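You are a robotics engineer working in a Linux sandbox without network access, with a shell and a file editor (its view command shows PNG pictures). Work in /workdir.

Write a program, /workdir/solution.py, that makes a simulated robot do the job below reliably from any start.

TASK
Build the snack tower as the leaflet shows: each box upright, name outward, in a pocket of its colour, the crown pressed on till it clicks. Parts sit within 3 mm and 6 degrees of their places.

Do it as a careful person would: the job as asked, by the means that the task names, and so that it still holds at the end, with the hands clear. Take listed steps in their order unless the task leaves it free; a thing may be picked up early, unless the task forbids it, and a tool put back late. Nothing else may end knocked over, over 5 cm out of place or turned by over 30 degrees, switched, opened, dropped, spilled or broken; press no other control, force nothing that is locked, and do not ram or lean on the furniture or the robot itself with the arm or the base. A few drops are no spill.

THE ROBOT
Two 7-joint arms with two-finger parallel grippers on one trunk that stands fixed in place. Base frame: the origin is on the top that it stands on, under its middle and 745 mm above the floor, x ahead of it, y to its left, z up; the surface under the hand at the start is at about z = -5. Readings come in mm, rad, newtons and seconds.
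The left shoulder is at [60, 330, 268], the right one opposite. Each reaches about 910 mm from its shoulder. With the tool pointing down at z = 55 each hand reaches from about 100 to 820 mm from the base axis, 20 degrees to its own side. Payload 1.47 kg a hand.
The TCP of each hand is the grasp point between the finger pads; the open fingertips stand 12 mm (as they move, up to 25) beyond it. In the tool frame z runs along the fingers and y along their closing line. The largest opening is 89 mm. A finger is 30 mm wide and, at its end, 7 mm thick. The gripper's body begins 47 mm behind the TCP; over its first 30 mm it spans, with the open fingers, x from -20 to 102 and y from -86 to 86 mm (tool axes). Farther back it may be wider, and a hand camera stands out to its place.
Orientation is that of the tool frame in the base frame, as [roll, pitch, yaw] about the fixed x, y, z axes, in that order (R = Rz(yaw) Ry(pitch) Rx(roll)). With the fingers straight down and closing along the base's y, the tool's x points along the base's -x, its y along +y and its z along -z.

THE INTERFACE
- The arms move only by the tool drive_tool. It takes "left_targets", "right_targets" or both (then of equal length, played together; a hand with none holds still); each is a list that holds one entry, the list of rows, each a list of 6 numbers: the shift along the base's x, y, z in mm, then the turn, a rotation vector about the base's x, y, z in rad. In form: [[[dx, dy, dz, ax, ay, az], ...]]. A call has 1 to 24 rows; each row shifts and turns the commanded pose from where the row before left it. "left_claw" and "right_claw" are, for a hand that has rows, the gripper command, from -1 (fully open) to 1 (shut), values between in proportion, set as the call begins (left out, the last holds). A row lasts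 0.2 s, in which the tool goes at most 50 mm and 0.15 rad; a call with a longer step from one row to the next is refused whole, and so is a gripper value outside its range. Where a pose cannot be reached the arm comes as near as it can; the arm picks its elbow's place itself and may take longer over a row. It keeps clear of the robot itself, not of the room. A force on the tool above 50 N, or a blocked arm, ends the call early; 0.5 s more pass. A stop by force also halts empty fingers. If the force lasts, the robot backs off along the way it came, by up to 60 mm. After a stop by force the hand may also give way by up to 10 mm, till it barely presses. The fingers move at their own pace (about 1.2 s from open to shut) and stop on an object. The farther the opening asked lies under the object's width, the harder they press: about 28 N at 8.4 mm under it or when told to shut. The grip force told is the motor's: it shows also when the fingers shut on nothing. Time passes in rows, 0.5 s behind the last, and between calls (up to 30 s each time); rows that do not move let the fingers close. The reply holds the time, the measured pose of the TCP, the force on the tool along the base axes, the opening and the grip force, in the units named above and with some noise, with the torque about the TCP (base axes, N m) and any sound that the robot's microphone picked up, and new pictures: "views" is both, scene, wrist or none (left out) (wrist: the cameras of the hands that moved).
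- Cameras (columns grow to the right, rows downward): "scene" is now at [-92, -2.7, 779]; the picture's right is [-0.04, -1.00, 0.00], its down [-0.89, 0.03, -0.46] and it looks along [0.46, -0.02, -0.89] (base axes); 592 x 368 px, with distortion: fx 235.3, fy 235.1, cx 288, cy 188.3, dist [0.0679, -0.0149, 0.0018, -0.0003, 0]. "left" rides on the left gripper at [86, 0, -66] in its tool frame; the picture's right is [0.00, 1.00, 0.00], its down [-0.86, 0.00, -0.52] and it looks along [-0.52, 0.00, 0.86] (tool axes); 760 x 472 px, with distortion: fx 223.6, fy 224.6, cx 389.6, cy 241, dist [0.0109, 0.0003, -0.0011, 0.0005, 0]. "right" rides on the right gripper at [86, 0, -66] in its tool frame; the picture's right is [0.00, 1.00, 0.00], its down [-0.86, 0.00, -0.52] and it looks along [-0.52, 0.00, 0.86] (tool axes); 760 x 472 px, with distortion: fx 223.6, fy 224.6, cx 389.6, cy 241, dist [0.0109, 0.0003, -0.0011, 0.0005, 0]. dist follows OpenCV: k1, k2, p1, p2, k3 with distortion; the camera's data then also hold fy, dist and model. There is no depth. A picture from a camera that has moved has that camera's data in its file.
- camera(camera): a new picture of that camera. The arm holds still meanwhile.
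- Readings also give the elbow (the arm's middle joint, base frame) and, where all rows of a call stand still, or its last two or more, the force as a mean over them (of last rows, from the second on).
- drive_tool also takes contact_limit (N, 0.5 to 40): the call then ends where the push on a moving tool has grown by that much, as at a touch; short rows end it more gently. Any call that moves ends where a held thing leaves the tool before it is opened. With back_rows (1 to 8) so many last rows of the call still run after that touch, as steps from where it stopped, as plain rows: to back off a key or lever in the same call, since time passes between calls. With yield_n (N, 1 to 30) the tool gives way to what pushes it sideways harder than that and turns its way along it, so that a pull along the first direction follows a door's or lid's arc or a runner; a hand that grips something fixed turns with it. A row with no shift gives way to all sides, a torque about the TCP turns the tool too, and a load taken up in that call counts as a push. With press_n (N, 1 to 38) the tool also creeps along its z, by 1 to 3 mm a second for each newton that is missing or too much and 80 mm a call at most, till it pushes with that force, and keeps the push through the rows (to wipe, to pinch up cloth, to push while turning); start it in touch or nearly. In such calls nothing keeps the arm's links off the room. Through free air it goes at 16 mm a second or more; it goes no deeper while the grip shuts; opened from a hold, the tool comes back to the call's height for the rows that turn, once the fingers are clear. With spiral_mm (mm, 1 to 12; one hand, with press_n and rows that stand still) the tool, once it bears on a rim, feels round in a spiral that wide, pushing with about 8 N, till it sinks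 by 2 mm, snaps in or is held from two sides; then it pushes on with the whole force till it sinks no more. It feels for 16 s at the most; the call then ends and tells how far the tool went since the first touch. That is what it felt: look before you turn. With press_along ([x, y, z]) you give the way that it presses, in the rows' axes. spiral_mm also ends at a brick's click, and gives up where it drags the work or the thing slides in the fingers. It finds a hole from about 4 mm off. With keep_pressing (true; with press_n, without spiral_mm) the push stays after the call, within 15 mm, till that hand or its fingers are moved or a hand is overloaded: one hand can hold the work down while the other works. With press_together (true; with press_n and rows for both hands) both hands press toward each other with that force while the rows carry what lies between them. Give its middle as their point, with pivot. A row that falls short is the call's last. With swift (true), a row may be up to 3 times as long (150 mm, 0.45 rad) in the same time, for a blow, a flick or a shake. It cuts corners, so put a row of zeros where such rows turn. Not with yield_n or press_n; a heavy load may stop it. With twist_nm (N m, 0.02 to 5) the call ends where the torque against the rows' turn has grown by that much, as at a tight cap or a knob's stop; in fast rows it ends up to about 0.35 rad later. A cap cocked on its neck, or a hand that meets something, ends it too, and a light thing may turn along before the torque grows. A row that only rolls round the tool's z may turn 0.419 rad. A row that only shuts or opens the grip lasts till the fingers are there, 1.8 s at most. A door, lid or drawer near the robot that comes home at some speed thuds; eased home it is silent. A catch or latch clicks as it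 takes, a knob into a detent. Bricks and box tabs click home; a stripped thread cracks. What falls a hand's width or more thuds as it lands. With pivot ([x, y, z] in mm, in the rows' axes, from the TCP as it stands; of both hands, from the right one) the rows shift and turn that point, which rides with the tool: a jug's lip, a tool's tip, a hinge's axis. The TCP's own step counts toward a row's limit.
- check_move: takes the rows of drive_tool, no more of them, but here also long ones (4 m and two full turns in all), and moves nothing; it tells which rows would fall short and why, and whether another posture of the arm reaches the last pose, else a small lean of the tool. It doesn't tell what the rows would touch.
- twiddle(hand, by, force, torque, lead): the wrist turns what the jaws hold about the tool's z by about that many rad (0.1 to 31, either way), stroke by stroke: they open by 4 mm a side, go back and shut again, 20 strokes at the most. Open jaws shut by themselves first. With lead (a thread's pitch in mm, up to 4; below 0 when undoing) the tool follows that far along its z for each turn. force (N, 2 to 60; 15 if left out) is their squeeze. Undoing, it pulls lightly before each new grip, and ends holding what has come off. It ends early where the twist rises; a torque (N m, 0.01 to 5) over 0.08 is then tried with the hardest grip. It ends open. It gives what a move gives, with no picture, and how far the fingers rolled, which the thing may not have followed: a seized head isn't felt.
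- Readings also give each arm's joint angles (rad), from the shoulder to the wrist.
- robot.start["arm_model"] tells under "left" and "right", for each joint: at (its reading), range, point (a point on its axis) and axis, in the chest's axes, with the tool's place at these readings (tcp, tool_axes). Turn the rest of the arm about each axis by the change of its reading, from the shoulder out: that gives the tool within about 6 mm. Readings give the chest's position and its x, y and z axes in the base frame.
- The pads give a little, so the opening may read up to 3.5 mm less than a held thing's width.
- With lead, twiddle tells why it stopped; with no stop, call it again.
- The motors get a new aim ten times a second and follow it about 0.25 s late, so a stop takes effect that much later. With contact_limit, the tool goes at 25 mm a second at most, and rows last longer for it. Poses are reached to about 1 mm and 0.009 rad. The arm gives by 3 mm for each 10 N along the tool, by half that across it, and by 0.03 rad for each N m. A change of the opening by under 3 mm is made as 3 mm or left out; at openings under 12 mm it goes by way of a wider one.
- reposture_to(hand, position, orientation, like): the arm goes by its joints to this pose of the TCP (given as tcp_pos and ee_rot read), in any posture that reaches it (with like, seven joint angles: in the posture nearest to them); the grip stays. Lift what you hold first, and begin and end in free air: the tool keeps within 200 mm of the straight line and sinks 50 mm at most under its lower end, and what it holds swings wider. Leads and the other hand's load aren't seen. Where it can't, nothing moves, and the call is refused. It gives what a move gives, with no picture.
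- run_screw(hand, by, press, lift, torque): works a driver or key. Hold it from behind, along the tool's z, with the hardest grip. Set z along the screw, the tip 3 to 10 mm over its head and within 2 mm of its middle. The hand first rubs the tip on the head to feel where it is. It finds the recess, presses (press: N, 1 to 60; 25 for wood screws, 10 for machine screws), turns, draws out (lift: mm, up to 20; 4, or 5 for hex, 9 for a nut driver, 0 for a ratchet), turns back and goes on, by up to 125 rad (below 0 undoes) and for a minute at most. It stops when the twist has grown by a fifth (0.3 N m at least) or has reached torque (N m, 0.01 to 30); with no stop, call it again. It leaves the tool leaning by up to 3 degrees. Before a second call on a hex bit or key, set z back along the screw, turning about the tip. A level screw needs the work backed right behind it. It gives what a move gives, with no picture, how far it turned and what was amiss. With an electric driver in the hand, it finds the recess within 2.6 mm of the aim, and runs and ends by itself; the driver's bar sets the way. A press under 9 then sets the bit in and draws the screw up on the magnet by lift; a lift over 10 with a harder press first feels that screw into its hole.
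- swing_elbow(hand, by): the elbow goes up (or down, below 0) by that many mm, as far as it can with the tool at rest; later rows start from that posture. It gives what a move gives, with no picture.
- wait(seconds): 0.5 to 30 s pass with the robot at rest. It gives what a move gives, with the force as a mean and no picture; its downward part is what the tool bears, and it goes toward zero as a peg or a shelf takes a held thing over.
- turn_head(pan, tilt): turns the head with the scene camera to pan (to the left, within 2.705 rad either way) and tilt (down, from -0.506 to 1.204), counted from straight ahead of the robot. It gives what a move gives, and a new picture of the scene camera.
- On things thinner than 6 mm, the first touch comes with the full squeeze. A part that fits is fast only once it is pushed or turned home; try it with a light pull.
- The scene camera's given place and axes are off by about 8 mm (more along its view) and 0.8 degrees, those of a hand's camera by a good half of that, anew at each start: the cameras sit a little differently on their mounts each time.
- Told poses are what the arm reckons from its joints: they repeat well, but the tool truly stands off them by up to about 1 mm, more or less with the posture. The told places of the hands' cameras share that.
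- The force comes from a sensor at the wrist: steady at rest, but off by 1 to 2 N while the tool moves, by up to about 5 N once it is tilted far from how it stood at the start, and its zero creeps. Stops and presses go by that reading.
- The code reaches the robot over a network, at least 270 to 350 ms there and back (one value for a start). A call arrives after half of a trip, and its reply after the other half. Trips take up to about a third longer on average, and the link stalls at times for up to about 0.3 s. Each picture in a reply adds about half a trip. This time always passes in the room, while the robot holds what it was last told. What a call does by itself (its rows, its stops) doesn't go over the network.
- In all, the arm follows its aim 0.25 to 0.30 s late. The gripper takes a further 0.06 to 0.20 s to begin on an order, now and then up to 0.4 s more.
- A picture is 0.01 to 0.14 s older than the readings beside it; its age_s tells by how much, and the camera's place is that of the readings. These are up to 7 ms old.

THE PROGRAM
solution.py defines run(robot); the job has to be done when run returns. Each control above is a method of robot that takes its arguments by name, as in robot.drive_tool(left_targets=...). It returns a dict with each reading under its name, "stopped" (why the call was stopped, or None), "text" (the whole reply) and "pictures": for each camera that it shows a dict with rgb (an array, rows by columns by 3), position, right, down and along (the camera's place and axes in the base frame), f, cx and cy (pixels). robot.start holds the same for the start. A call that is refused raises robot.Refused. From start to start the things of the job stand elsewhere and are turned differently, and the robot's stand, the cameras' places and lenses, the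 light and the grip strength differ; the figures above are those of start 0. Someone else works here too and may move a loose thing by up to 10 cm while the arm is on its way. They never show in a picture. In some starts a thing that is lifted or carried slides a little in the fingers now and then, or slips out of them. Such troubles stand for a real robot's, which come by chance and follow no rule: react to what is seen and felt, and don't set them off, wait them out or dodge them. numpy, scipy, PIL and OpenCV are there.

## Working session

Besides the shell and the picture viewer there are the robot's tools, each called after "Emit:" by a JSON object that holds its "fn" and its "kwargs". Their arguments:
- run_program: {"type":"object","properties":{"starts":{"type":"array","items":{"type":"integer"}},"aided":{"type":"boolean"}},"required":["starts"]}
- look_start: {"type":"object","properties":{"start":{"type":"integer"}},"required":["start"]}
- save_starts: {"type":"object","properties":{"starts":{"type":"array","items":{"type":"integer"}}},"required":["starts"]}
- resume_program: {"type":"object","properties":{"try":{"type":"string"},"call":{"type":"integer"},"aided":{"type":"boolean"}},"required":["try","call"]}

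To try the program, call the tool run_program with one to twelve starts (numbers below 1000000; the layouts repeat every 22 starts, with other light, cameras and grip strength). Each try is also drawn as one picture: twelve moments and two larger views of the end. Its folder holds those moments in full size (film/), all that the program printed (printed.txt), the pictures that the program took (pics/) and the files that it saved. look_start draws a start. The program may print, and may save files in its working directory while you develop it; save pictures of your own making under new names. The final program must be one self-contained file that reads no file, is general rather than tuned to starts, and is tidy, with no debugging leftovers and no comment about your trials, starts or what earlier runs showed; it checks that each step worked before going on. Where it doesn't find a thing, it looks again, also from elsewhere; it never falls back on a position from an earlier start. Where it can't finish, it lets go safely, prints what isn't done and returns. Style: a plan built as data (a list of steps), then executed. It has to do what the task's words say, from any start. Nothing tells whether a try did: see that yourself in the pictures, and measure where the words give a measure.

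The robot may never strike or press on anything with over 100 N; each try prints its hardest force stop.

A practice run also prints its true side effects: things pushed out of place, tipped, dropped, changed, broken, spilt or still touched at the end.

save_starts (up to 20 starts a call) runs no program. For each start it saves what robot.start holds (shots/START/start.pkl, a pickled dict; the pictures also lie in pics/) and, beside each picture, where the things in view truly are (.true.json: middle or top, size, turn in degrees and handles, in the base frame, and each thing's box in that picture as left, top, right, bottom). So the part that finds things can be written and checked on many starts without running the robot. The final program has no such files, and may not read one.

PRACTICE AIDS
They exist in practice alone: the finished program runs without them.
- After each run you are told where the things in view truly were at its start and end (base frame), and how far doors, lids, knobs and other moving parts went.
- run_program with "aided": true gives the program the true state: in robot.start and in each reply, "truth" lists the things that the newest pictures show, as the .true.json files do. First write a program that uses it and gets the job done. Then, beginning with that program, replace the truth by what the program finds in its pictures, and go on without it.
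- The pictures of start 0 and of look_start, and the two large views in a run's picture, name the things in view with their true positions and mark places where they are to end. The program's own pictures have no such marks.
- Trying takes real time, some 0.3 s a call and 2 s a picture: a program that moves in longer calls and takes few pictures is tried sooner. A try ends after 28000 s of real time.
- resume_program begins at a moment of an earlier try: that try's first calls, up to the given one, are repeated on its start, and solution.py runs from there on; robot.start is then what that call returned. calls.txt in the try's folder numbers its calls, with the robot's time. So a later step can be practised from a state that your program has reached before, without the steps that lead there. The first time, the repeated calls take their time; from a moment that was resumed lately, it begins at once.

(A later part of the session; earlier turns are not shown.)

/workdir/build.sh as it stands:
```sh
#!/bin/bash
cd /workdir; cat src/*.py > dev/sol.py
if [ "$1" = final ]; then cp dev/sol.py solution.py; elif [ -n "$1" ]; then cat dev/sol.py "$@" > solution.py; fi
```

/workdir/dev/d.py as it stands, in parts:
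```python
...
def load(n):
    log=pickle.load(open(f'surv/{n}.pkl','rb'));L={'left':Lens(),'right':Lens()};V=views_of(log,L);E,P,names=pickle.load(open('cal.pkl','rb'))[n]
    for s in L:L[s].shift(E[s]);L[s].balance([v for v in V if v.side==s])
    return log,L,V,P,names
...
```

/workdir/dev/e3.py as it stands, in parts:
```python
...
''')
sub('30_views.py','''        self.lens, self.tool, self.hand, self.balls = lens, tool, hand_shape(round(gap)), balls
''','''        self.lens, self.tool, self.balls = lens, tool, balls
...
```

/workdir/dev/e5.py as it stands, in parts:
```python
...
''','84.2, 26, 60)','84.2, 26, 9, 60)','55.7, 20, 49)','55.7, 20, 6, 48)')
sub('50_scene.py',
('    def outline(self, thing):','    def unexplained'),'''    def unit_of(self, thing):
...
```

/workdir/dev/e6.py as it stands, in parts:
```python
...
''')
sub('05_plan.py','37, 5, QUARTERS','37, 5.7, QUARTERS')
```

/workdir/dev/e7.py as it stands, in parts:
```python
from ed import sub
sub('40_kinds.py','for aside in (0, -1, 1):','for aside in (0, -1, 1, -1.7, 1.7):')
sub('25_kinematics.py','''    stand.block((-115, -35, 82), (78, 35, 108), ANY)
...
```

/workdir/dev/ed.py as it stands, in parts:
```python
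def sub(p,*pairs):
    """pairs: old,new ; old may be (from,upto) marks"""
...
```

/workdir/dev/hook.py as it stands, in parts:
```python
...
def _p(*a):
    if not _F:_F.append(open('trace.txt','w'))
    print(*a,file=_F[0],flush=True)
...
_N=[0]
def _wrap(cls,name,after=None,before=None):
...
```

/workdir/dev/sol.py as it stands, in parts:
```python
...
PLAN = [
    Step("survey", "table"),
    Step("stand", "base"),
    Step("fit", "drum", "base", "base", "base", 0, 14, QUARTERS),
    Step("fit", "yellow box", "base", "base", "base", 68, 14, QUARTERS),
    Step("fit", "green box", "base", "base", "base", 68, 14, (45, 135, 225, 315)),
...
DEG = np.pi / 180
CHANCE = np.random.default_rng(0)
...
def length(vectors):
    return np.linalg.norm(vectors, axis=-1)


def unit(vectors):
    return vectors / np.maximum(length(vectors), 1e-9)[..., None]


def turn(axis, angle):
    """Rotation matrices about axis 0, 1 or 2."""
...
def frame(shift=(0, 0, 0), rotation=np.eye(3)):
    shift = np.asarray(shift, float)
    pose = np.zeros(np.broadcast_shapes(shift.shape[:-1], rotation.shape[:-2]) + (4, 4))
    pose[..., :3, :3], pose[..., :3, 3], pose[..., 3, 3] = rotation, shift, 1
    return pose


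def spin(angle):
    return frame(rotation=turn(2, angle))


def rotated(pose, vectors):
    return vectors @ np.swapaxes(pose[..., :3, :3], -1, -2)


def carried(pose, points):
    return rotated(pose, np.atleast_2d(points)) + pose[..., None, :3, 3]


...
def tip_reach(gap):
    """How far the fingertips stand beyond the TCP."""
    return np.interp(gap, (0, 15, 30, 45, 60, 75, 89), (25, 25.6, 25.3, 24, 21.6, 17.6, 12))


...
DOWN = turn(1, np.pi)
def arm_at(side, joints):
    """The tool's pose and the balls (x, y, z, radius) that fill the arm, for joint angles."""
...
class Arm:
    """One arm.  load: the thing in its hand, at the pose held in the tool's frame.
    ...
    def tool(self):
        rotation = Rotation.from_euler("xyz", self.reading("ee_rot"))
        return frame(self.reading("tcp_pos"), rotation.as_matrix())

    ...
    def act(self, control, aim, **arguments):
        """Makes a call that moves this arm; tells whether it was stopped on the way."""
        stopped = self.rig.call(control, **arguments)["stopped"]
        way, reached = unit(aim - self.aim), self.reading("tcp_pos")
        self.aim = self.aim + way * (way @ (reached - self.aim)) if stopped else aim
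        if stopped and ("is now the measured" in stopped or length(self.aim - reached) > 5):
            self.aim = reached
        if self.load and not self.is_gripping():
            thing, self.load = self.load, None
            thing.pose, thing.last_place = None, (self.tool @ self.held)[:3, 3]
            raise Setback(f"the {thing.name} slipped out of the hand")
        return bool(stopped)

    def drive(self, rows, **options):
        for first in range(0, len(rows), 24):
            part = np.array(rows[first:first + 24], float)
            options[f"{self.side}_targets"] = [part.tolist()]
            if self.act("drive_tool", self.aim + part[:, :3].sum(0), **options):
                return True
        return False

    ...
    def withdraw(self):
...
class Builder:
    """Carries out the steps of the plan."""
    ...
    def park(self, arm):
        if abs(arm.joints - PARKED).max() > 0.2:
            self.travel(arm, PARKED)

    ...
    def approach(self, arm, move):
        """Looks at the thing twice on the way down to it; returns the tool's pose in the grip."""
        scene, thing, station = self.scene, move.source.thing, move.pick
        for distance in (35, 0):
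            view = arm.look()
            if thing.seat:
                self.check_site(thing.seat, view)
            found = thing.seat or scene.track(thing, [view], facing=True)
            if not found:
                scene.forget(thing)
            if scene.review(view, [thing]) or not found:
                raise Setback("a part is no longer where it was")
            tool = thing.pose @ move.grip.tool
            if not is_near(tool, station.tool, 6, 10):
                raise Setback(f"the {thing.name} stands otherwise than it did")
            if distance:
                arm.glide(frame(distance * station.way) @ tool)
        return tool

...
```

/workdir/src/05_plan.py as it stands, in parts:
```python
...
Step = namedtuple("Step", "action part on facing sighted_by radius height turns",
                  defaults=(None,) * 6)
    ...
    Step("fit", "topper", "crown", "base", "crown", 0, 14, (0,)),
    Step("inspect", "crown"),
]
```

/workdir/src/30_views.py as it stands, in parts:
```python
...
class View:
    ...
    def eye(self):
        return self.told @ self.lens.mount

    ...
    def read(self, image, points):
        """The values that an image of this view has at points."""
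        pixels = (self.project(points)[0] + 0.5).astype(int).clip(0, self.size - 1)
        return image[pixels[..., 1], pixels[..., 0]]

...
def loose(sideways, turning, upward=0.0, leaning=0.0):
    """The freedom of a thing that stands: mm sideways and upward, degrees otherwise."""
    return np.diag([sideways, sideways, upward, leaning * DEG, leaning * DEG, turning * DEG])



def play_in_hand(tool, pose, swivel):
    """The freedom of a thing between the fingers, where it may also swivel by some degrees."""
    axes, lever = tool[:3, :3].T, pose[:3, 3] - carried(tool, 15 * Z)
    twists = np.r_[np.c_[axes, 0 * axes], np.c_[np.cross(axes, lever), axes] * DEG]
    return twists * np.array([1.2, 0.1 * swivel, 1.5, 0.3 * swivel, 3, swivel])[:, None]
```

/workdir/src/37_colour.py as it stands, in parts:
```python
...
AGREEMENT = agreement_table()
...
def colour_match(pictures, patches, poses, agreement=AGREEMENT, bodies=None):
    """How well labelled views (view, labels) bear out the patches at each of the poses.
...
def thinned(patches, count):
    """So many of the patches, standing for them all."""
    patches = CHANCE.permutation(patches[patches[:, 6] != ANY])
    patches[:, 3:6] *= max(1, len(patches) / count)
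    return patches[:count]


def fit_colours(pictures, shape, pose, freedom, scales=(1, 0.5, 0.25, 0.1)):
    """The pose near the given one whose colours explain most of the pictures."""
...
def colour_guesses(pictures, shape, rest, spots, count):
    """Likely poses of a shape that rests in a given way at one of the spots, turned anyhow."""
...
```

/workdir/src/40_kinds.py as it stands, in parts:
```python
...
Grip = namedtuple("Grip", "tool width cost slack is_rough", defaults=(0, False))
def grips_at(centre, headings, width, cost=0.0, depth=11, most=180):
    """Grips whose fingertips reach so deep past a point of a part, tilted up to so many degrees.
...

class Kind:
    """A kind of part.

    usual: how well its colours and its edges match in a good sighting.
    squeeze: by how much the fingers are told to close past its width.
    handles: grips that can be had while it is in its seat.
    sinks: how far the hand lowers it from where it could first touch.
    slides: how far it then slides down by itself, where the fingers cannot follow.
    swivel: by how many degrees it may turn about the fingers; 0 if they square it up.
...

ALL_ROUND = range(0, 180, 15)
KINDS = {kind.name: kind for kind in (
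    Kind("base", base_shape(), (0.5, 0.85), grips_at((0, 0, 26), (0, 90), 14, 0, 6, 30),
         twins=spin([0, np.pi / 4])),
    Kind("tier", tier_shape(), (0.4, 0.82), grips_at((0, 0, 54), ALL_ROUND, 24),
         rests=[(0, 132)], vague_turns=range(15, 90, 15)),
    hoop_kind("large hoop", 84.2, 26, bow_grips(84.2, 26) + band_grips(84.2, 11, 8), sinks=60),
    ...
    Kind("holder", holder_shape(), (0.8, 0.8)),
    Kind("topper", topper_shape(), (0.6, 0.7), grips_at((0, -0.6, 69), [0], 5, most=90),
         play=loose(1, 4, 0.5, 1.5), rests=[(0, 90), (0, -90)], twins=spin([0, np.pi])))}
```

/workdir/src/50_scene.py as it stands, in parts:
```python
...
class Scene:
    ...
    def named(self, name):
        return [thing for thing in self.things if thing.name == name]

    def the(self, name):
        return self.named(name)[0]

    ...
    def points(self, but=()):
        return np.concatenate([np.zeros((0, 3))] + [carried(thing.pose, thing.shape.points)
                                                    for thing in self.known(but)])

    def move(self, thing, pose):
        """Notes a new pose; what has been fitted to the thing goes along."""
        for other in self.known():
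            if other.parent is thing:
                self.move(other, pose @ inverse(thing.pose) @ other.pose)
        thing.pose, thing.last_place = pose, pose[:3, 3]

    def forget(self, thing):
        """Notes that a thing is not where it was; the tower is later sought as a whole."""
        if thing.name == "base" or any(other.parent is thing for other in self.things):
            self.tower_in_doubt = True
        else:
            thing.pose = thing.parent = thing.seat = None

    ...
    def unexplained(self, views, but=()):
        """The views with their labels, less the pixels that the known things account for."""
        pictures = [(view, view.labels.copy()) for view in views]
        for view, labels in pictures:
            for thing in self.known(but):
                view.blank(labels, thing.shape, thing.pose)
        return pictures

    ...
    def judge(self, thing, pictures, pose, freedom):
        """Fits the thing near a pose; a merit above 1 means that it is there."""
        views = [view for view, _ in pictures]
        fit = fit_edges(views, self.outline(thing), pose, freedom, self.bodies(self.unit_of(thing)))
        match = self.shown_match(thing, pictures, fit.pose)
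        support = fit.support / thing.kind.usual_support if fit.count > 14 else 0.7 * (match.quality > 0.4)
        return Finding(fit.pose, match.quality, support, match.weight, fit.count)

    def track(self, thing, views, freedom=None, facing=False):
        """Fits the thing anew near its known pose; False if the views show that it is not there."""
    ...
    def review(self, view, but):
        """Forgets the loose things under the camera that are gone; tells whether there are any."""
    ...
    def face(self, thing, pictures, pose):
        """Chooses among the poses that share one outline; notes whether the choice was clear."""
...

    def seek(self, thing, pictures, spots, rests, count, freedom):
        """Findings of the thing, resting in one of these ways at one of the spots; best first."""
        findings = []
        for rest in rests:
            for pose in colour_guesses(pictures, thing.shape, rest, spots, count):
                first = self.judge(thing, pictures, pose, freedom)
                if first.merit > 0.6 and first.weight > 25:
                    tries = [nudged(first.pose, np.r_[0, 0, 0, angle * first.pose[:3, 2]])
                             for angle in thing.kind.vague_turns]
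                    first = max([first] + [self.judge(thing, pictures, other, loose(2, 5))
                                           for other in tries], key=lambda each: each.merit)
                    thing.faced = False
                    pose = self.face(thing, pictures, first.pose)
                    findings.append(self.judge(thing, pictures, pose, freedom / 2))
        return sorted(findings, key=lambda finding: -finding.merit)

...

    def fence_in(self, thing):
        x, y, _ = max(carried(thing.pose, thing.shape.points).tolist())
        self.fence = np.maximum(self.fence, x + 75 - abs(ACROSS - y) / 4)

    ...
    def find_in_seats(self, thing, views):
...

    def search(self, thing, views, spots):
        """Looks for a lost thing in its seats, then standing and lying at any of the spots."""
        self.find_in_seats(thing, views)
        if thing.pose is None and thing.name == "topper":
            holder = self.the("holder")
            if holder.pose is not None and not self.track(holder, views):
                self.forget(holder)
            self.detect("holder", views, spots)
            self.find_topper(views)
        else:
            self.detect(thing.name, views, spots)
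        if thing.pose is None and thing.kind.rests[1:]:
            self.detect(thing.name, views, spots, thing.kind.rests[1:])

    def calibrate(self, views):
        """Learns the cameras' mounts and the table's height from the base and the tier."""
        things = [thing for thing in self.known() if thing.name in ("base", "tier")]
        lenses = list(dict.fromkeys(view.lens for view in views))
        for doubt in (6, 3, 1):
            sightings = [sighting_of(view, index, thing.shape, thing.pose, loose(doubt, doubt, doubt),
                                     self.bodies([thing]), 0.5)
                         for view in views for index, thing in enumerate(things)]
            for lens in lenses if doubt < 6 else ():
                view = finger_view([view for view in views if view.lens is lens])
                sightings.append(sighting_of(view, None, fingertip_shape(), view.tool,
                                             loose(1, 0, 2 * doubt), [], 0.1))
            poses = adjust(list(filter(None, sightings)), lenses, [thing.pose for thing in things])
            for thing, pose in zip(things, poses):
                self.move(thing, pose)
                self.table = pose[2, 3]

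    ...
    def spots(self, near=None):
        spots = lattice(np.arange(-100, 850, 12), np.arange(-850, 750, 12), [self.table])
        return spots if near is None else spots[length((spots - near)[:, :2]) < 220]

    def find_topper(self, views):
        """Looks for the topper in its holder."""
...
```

View /tmp/a.png

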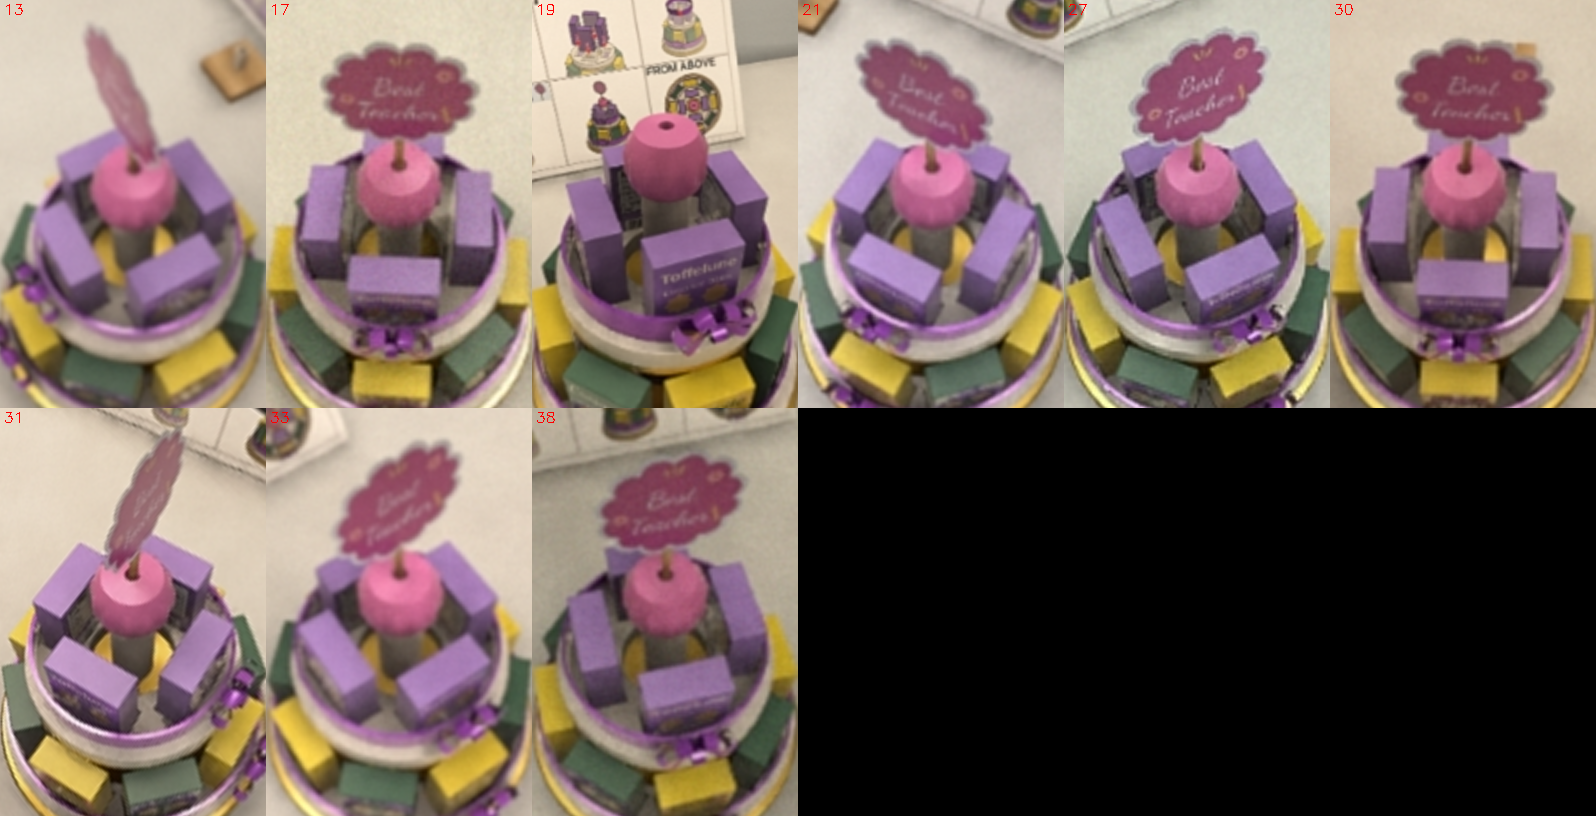

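```bash
cd /workdir; for r in runs/01[5-9]_* runs/02[0-5]_*; do [ -f $r/trace.txt ] && awk -v r=$r '/^MOVE/{n++} /left the tool/{how=$3} /slipped|no longer|otherwise|shifted|missed|did not stay/{s=s" ["n":"substr($0,4,70) ($0~/slipped/?" "how:"")"]"} END{print substr(r,6),n,substr(s,1,260)}' $r/trace.txt; done | sed 's/slipped out of the hand/SLIP/g; s/a part is no longer where it was/GONE/g; s/stands otherwise than it did/OTHER/g; s/fit [a-z ]*: the//g'
```

```text
016_start0 24  [17: drum is no longer where it was] [18: drum is no longer where it was] [19: drum is no longer where it was] [20: drum is no longer where it was] [21: drum is no longer where it was] [22:fit t
016_start1 18  [11: drum is no longer where it was] [12: drum is no longer where it was] [13: drum is no longer where it was] [14: drum is no longer where it was] [15: drum is no longer where it was] [16:fit t
016_start2 19  [12: drum is no longer where it was] [13: drum is no longer where it was] [14: drum is no longer where it was] [15: drum is no longer where it was] [16: drum is no longer where it was] [17:fit t
016_start3 15  [15: large hoop has shifted in the hand] [15: large hoop has shifted in the hand] [15: large hoop has shifted in the hand] [15: large hoop has shifted in the hand] [15:fit large hoop:
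016_start5 10  [10: large hoop has shifted in the hand] [10: large hoop has shifted in the hand] [10: large hoop has shifted in the hand] [10: large hoop has shifted in the hand] [10:fit large hoop:
016_start6 10 
018_start0 13 
018_start1 31  [14:centre large hoop: GONE] [15:centre large hoop: GONE] [22: tier is no longer where it was] [27:centre small hoop: the large hoop OTHER] [29:centre small hoop
018_start11 30  [5: yellow box SLIP reposture_to] [11: green box SLIP drive_tool] [20:centre small hoop: the small hoop OTHER] [21:centre small hoop: a part is no longer where i
018_start15 16  [16:inspect tier: the large hoop SLIP drive_tool]
018_start3 60  [11: large hoop OTHER] [17: tier is no longer where it was] [19: large hoop SLIP reposture_to] [48: large hoop OTHER] 
018_start6 19  [1:fit drum: GONE]
019_start0 20 
019_start1 24  [11:centre large hoop: GONE] [12:centre large hoop: GONE] [14:fit tier: GONE]
019_start10 25  [22:fit topper: GONE] [23:fit topper: GONE] [24:fit topper: GONE] [25: topper did not stay where it was put]
019_start11 17  [1: drum SLIP drive_tool]
019_start15 19 
019_start3 21  [10:fit large hoop: GONE] [11: large hoop did not stay where it was put] [15: purple box SLIP drive_tool] [21: topper OTHER]
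019_start6 25  [12:fit tier: GONE] [15: purple box SLIP reposture_to] [24:fit topper: GONE]
019_start9 26  [11: large hoop OTHER] [12:fit large hoop: GONE] [26: topper OTHER]
021_start20  
022_start12 22  [2: yellow box SLIP reposture_to] [11: green box SLIP drive_tool]
022_start14 18 
022_start16 21  [10: large hoop OTHER] [11: large hoop OTHER] [12: large hoop OTHER] [13: large hoop OTHER]
022_start18 21  [13: tier is no longer where it was]
022_start2 20  [16: small hoop OTHER]
022_start20 20  [8:fit green box: GONE] [9:fit green box: GONE] [10:fit green box: GONE] [11:fit green box: GONE] [12:fit green box: a part is no longer where it w
022_start4 18  [17: small hoop OTHER]
022_start5 22  [13:fit tier: GONE] [19: small hoop OTHER]
022_start7 14  [11: green box SLIP reposture_to]
022_start8 18  [10: large hoop OTHER]
023_start4 5  [1: small hoop OTHER] [3:fit crown: GONE]
024_start20 7 
025_start13 23  [21:fit crown: GONE]
025_start17 19 
025_start19 18 
025_start21 19 
025_start27 21  [8: green box SLIP drive_tool] [17: small hoop OTHER]
025_start30 21  [8: green box SLIP drive_tool]
025_start31 23  [11: large hoop OTHER]
025_start33 21 
025_start38 20 
```

```bash
cd /workdir/dev && grep -h "track topper \[[0-9]*, " ../runs/02[2-5]_*/trace.txt | sed 's/.*OK//' ; sed -n '/^def hand_balls/,/^def /p' ../src/25_kinematics.py; grep -n "detect\|seek" *.py | grep -v "^sol" | head; cat t10.py p1all.sh
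```

```text
 m1.78 q1.54 s1.00 w1500 n240 [ 0.6  0.1  0.3  1.2 -2.3  0.2] off [ 0.3 -0.5 -0.3  2.5  0.8 -0.2]
 m1.78 q1.26 s1.02 w1145 n184 [ 0.7  0.7  0.3 -0.2 -2.3  0.1] off [-0.9 -0.4 -0.3  2.2 -0.8 -0.1]
 m1.91 q1.36 s1.13 w1217 n182 [ 0.3  0.3  0.1  2.6 -0.8 -0.6] off [ 0.3 -0.3 -0.1  2.5  0.9  0.6]
 m1.84 q1.55 s1.06 w1585 n239 [-0.5 -0.1  0.1 -1.5  1.9 -0.5] off [ 0.4 -0.3 -0.1  2.3  0.8  0.5]
 m1.83 q1.54 s1.05 w1524 n239 [ 0.6  0.2  0.2  1.6 -2.  -0.2] off [ 0.3 -0.5 -0.2  2.5  0.5  0.2]
 m1.91 q1.35 s1.13 w1187 n182 [-0.1  0.2  0.2  2.5 -0.9  0.1] off [-0.1 -0.2 -0.2  2.6  0.5 -0.1]
 m1.92 q1.61 s1.14 w1500 n238 [-0.3 -0.1  0.3 -2.7  0.8 -0.1] off [ 0.3 -0.2 -0.3  2.8 -0.   0.1]
 m1.76 q1.14 s1.08 w1219 n201 [-0.3  0.   0.5 -2.7 -1.2  0.2] off [ 0.3  0.2 -0.5  2.9  0.3 -0.2]
 m1.77 q1.54 s0.99 w1484 n239 [ 0.7  0.2  0.2 -0.2 -2.6 -0.8] off [-0.1 -0.8 -0.2  2.6  0.4  0.8]
 m1.86 q1.61 s1.08 w1182 n198 [ 0.6  0.2  0.3  1.5 -1.7 -0.4] off [ 0.1 -0.6 -0.3  2.3 -0.5  0.4]
 m1.98 q1.61 s1.20 w1313 n198 [-0.3  0.2  0.3  0.9 -0.1 -0.6] off [-0.3 -0.2 -0.3  0.9  0.1  0.6]
 m1.80 q1.53 s1.02 w1490 n238 [ 1.6  0.8  0.3  1.8 -1.4 -0.3] off [ 1.7  0.1 -0.3  0.9  2.1  0.3]
 m1.80 q1.09 s1.14 w1244 n197 [-0.3 -0.3  0.4  0.4  2.5  0.2] off [-0.3 -0.3 -0.4  2.4  0.5 -0.2]
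 m1.88 q1.46 s1.10 w1232 n189 [ 0.  -0.5  0.4 -2.3  0.  -0.2] off [-0.4 -0.2 -0.4  1.  -2.   0.2]
 m1.86 q1.60 s1.08 w1381 n237 [ 0.2  0.3  0.2  2.9  0.2 -0.1] off [ 0.3 -0.2 -0.2  2.8  0.7  0.1]
def hand_balls(gap):
    """Balls (x, y, z, radius) that fill the hand at an opening, in the tool's frame."""
    tip, half = tip_reach(gap), gap / 2
    joint = np.array([0, half + 12, tip - 47])
    knuckle = np.array([0, np.interp(gap, (0, 45, 89), (44, 65, 79)),
                        np.interp(gap, (0, 45, 89), (-43, -51, -68))])
    jaw = [(lattice((-11.5, -4, 4, 11.5), [half + 3.5], [tip - 3.5]), 3.7),
           (lattice((-9, 0, 9), [half + 6.5], tip - np.array([15, 24, 33, 42])), 6.7),
           (joint + np.linspace(0, 1, 5)[:, None] * (knuckle - joint), 9.5)]
    parts = jaw + [(centres * (1, -1, 1), radius) for centres, radius in jaw] + [
        (lattice((-12, 10), (-41, -20, 0, 20, 41), [-59]), 13),
        (lattice([0], (-24, 0, 24), (-82, -110)), 31), (lattice([0], (-14, 14), (-138, -165)), 40),
        (np.array([(-40, 0, -90), (-40, 0, -108)]), 21), (np.array([(88, 0, -80)]), 24),
        (np.array([(60, 0, -102)]), 12)]
    return np.concatenate([np.c_[centres, np.full(len(centres), radius)] for centres, radius in parts])


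def carried_balls(pose, balls):
from d import *
for n in map(int,sys.argv[1:]):
    log=pickle.load(open(f'surv/{n}.pkl','rb'));L={'left':Lens(),'right':Lens()};V=views_of(log,L);t0=time.time()
    V=[V[i+j+k] for i in (2,6,10,14) for j in (0,1) for k in (0,2)]
    sc=Scene();o=[];sc.read_survey(V)
    for t in log[0]['reply']['truth']:
        if t['name'] not in NM:continue
        th=[x for x in sc.named(NM[t['name']]) if x.pose is not None];m=90 if 'box' not in t['name'] and 'hoop' not in t['name'] else 360
        d,a=min([apart(x.pose,truepose(t)) for x in th]+[(999,0)]);a=abs((a/DEG+m/2)%m-m/2)
        if d>3 or a>4:o.append('BAD %s %d %d'%(t['name'],d,a))
    print(n,' | '.join(o),round(time.time()-t0),[t.name for t in sc.things if t.pose is None],[t.name for t in sc.things if not t.faced],flush=True)
export OMP_NUM_THREADS=1
python p1.py 0 1 2 3 4 5 6 7 8 9 > /tmp/p1a.txt 2>&1 &
python p1.py 10 11 12 13 14 15 16 17 18 19 20 21 > /tmp/p1b.txt 2>&1; wait
cat /tmp/p1a.txt /tmp/p1b.txt | python -c "
import sys,re
for l in sys.stdin:
    p=l.strip().split(' ',4);print(p[:2],len(p[2]),[x for x in (p[4] if len(p)>4 else '').split(' | ') if 'FAIL' in x or 'NOROUTE' in x or re.search(r' c([3-9]\d|2[5-9]|\d\d\d) ',x) or 'small' in x])"
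```

```bash
cd /workdir/dev && python - <<'E'
from ed import sub
s=open('/workdir/src/37_colour.py').read().rstrip('\n')+'''


def tumbled_guesses(pictures, shape, spots, count):
    """Likely poses of a shape that has come to rest anyhow, on or over one of the spots."""
    patches = shape.patches[~np.isin(shape.patches[:, 6], (PALE, LABEL, BARE, ANY))]
    colour, middle = np.bincount(patches[:, 6].astype(int)).argmax(), shape.points.mean(0)
    cells = (spots + np.arange(4, 200, 6)[:, None, None] * Z).reshape(-1, 3)
    cells += CHANCE.uniform(-1, 1, cells.shape) * (6, 6, 3)
    votes = sum(AGREEMENT[colour, view.read(labels, cells)] for view, labels in pictures)
    cells = cells[votes > max(0.6 * np.max(votes), 1.4)]
    if not len(cells):
        return []
    poses = (frame(CHANCE.choice(cells, 6000), Rotation.random(6000, CHANCE).as_matrix())
             @ frame(-CHANCE.choice(patches[:, :3], 6000)))
    flips = frame(middle, np.array([turn(axis, np.pi) for axis in range(3)])) @ frame(-middle)
    for kept, scales in ((10 * count, (1, 0.7, 0.5)), (2 * count, (0.5, 0.3, 0.2, 0.1)), (count, ())):
        gains = colour_match(pictures, thinned(shape.patches, 3000 // kept), poses).gain
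        poses = np.array([fit_colours(pictures, shape, pose, free_about(rotated(pose, middle), 6, 14), scales)
                          for pose in poses[np.argsort(-gains)[:kept]]])
        poses = np.concatenate([poses, *(poses @ flip for flip in flips)])
    return poses

'''
open('/workdir/src/37_colour.py','w').write(s)
sub('30_views.py','''


def play_in_hand(''','''

def free_about(pivot, shift, degrees):
    """The freedom of a thing that may lean any way about a point, given from its origin."""
    return np.r_[shift * np.eye(3, 6), degrees * DEG * np.c_[np.cross(pivot, np.eye(3)), np.eye(3)]]


def play_in_hand(''')
sub('50_scene.py',('    def seek(self','    def fence_in'),'''    def examine(self, thing, pictures, pose, freedom):
        """The best finding that a rough guess leads to."""
        first = self.judge(thing, pictures, pose, freedom)
        if first.merit < 0.6 or first.weight < 25:
            return first
        others = [self.judge(thing, pictures, first.pose @ spin(angle), freedom + loose(0, 2))
                  for angle in thing.kind.vague_turns]
        best, thing.faced = max([first] + others, key=lambda finding: finding.merit), False
        return self.judge(thing, pictures, self.face(thing, pictures, best.pose), freedom / 2)

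    def seek(self, thing, pictures, spots, count, may_have_fallen):
        """Poses in which the thing is seen at one of the spots, the surest first.

        The more freedom a guess had to suit the pictures, the more merit it needs.
        """
        upright, *lying = thing.kind.rests
        trials = [(colour_guesses(pictures, thing.shape, upright, spots, count), loose(2, 3), 1.1)]
        if may_have_fallen:
            trials += [(colour_guesses(pictures, thing.shape, rest, spots, count), loose(2, 3, 1, 2), 1.17)
                       for rest in lying]
            trials.append((tumbled_guesses(pictures, thing.shape, spots, count), loose(2, 3, 2, 3), 1.25))
        scored = []
        for guesses, freedom, needed in trials:
            for guess in guesses:
                finding = self.examine(thing, pictures, guess, freedom)
                scored.append((finding.merit * min(1, finding.weight / 60) - needed, finding.pose))
        return [pose for score, pose in sorted(scored, key=lambda pair: -pair[0]) if score > 0]

    def detect(self, name, views, spots, may_have_fallen=False):
        """Looks for the unknown things of a kind at the spots."""
        missing, taken = [thing for thing in self.named(name) if thing.pose is None], None
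        while missing and taken != []:
            pictures, taken = self.unexplained(views), []
            for pose in self.seek(missing[0], pictures, spots, len(missing) + 3, may_have_fallen):
                middle = carried(pose, KINDS[name].shape.points).mean(0)
                if missing and all(length(middle - other) > 25 + 25 * may_have_fallen for other in taken):
                    thing = missing.pop()
                    thing.faced = False
                    self.move(thing, self.face(thing, pictures, pose))
                    taken.append(middle)
                    self.fence_in(thing)

''',('    def search(self','    def calibrate'),'''    def search(self, thing, views, spots):
        """Looks for a lost thing in its seats, then standing or fallen at any of the spots."""
        for view in views:
            self.review(view, [])
        self.find_in_seats(thing, views)
        if thing.pose is None and thing.name == "topper":
            holder = self.the("holder")
            if holder.pose is not None and not self.track(holder, views):
                self.forget(holder)
            self.detect("holder", views, spots)
            self.find_topper(views)
        self.detect(thing.name, views, spots, thing.name != "holder")

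''')
sub('40_kinds.py','''class Kind:''','''def stick_grips():
    """By a corner of the fingertips, which can pinch the stick of a topper that lies flat."""
    return [Grip(frame(33 * Z, turn(0, tilt * DEG) @ turn(2, heading * DEG) @ DOWN)
                 @ frame((corner, 0, 2.8 - tip_reach(4))), 4, 10)
            for tilt, heading, corner in product((-42, -35, 35, 42), (-90, 90), (-12.2, 12.2))]


class Kind:''','''ALL_ROUND = range(0, 180, 15)
''','''ALL_ROUND = range(0, 180, 15)
SIGN_GRIPS = grips_at((0, -0.6, 69), [0], 5, most=90)
''','''grips_at((0, -0.6, 69), [0], 5, most=90),
         play''','''SIGN_GRIPS + stick_grips(), SIGN_GRIPS,
         play''')
sub('05_plan.py','''    Step("inspect", "crown"),
''','''    Step("centre", "topper"),
    Step("inspect", "crown"),
''')
E
../build.sh; export OMP_NUM_THREADS=1; python t10.py 0 1 2 3 4 5 6 7 8 9 10 > /tmp/a.txt 2>&1 & python t10.py 11 12 13 14 15 16 17 18 19 20 21; wait; cat /tmp/a.txt; cat p1.py
```

```text
11  39 [] []
12  38 [] []
13  39 [] []
14  37 [] []
15  40 [] []
16  40 [] []
17  36 [] []
18  37 [] []
19  36 [] []
20  37 [] []
21  39 [] []
0  38 [] []
1  38 [] []
2 BAD tower drum 1 4 38 [] []
3  40 [] ['yellow box']
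4  34 [] []
5 BAD small ribbon hoop 1 77 35 [] []
6  37 [] []
7  34 [] ['topper']
8  36 [] []
9 BAD large ribbon hoop 1 6 37 [] []
10  34 [] []
from d import *
def desc(m):
    ln=lambda s:round(np.degrees(np.arccos(-s.tool[2,2].clip(-1,1))));i=[g is m.grip for g in m.source.grips].index(True)
    return '%s %s%s c%.0f w%d g%d lean %d/%d room %.0f/%.0f'%(m.source.thing.name[:7],m.side[0],'' if m.goal.seat else ' RELAY',m.cost,m.grip.width,m.grip.cost,ln(m.pick),ln(m.place),m.source.entry(i)[0],m.goal.entry(i)[0])
_fr=find_route;TT=[]
def find_route(*a):
    t=time.time();r=_fr(*a);TT.append(time.time()-t);return r
for n in map(int,sys.argv[1:]):
    sc=scene_of(n);pl=Planner(sc);t0=time.time();o=[];b=sc.the('base');sides='';q=dict.fromkeys(SIDES,PARKED);vias=0
    m=pl.base_shift()
    if m:o.append('SHIFT %d'%apart(b.pose,m.goal.pose)[0]);sc.move(b,m.goal.pose)
    sc.move(b,pl.base_front())
    for st in PLAN:
        if st.action!='fit':continue
        for it in range(10):
            th=[t for t in sc.named(st.part) if t.parent is None]
            if not th:break
            seats=sc.free_seats(st)
            m=pl.next_move(th,seats)
            if m is None:
                o.append('FAIL %s %s'%(st.part,th[0].pose[:2,3].round()));t=th[0];sc.move(t,sc.seat_pose(seats[0]));t.parent=sc.the(st.on);t.seat=seats[0];continue
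            t=m.source.thing;sides+=m.side[0]
            hand=hand_balls(round(m.pick.opening))
            r1=find_route(Space(sc),m.side,q[m.side],m.pick.joints,hand,IDLE_BALLS[m.side])
            r2=find_route(Space(sc,[t]),m.side,m.pick.joints,m.place.joints,np.r_[hand,carried_balls(inverse(m.grip.tool),t.shape.beads)],IDLE_BALLS[m.side]);q=dict.fromkeys(SIDES,PARKED);q[m.side]=m.place.joints
            if r1 is None or r2 is None:o.append('NOROUTE %s %d %s %s %s'%(desc(m),r1 is None,m.pick.joints,m.place.joints,xyzw(t.pose)))
            else: vias+=len(r1)+len(r2)-2
            if m.cost>14 or not m.goal.seat:o.append(desc(m))
            sc.move(t,m.goal.pose)
            if m.goal.seat:t.parent=sc.the(st.on);t.seat=m.goal.seat
    print(n,'%d/%.1f/%d'%(time.time()-t0,max(TT[-36:]),vias),sides,vias,' | '.join(o),flush=True)
```

```bash
cd /workdir/dev && cat > drop.py <<'E'

# ---- dev: emulated slips
_DR=dict(seen=[],at=None,rng=None)
def _release(arm,way):
    _p('   DROP call',_N[0],arm.load.name,(arm.tool@arm.held)[:3,3],way)
    arm.drive([np.r_[way,0,0,0]]*2,**{arm.side+'_claw':float(np.clip(1-(arm.gap+22)/44.5,-1,1))})
_put0,_go0=Builder.put,Arm.go
def _put(self,arm,site,station):
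    if _DR['rng'] is None:_DR['rng']=np.random.default_rng(int(abs(sum(self.rig.robot.start['left_tcp_pos'])*10)+abs(self.rig.robot.start['right_tcp_pos'][0]*1000))+SEED)
    t,rng=arm.load,_DR['rng']
    if t not in _DR['seen']:
        _DR['seen'].append(t)
        if rng.random()<DROPS.get(t.name,0):
            if rng.random()<LIFT:
                arm.withdraw();_release(arm,5*Z)
            else:
                self.park(arm.other);_DR['at']=rng.uniform(.1,.85)
    _put0(self,arm,site,station)
def _go(self,joints):
    f=_DR['at']
    if f is None or not self.load:return _go0(self,joints)
    _DR['at']=None;q=self.joints;_go0(self,q+f*(joints-q))
    _release(self,20*unit(arm_at(self.side,q+(f+.05)*(joints-q))[0][:3,3]-arm_at(self.side,q+f*(joints-q))[0][:3,3]))
Builder.put,Arm.go=_put,_go
def _found(r,c,s,t,views,spots):
    _p('   SEARCH',t.name,[v.n for v in views],None if t.pose is None else (t.pose[:3,3],'up',t.pose[2,:3].round(2).tolist(),t.seat and t.seat.turned,t.faced))
_wrap(Scene,'search',_found)
E
cat > /tmp/x.py <<'E'
SEED,LIFT,ATTEMPTS=0,.4,6
DROPS={'drum':.35,'tier':.4,'crown':.7,'topper':1}
PLAN[:]=[s for s in PLAN if 'box' not in s.part and 'hoop' not in s.part and (s.action!='inspect' or s.part=='crown')]
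E
cd ..; ./build.sh dev/hook.py dev/drop.py /tmp/x.py
```

```text
(no output)
```

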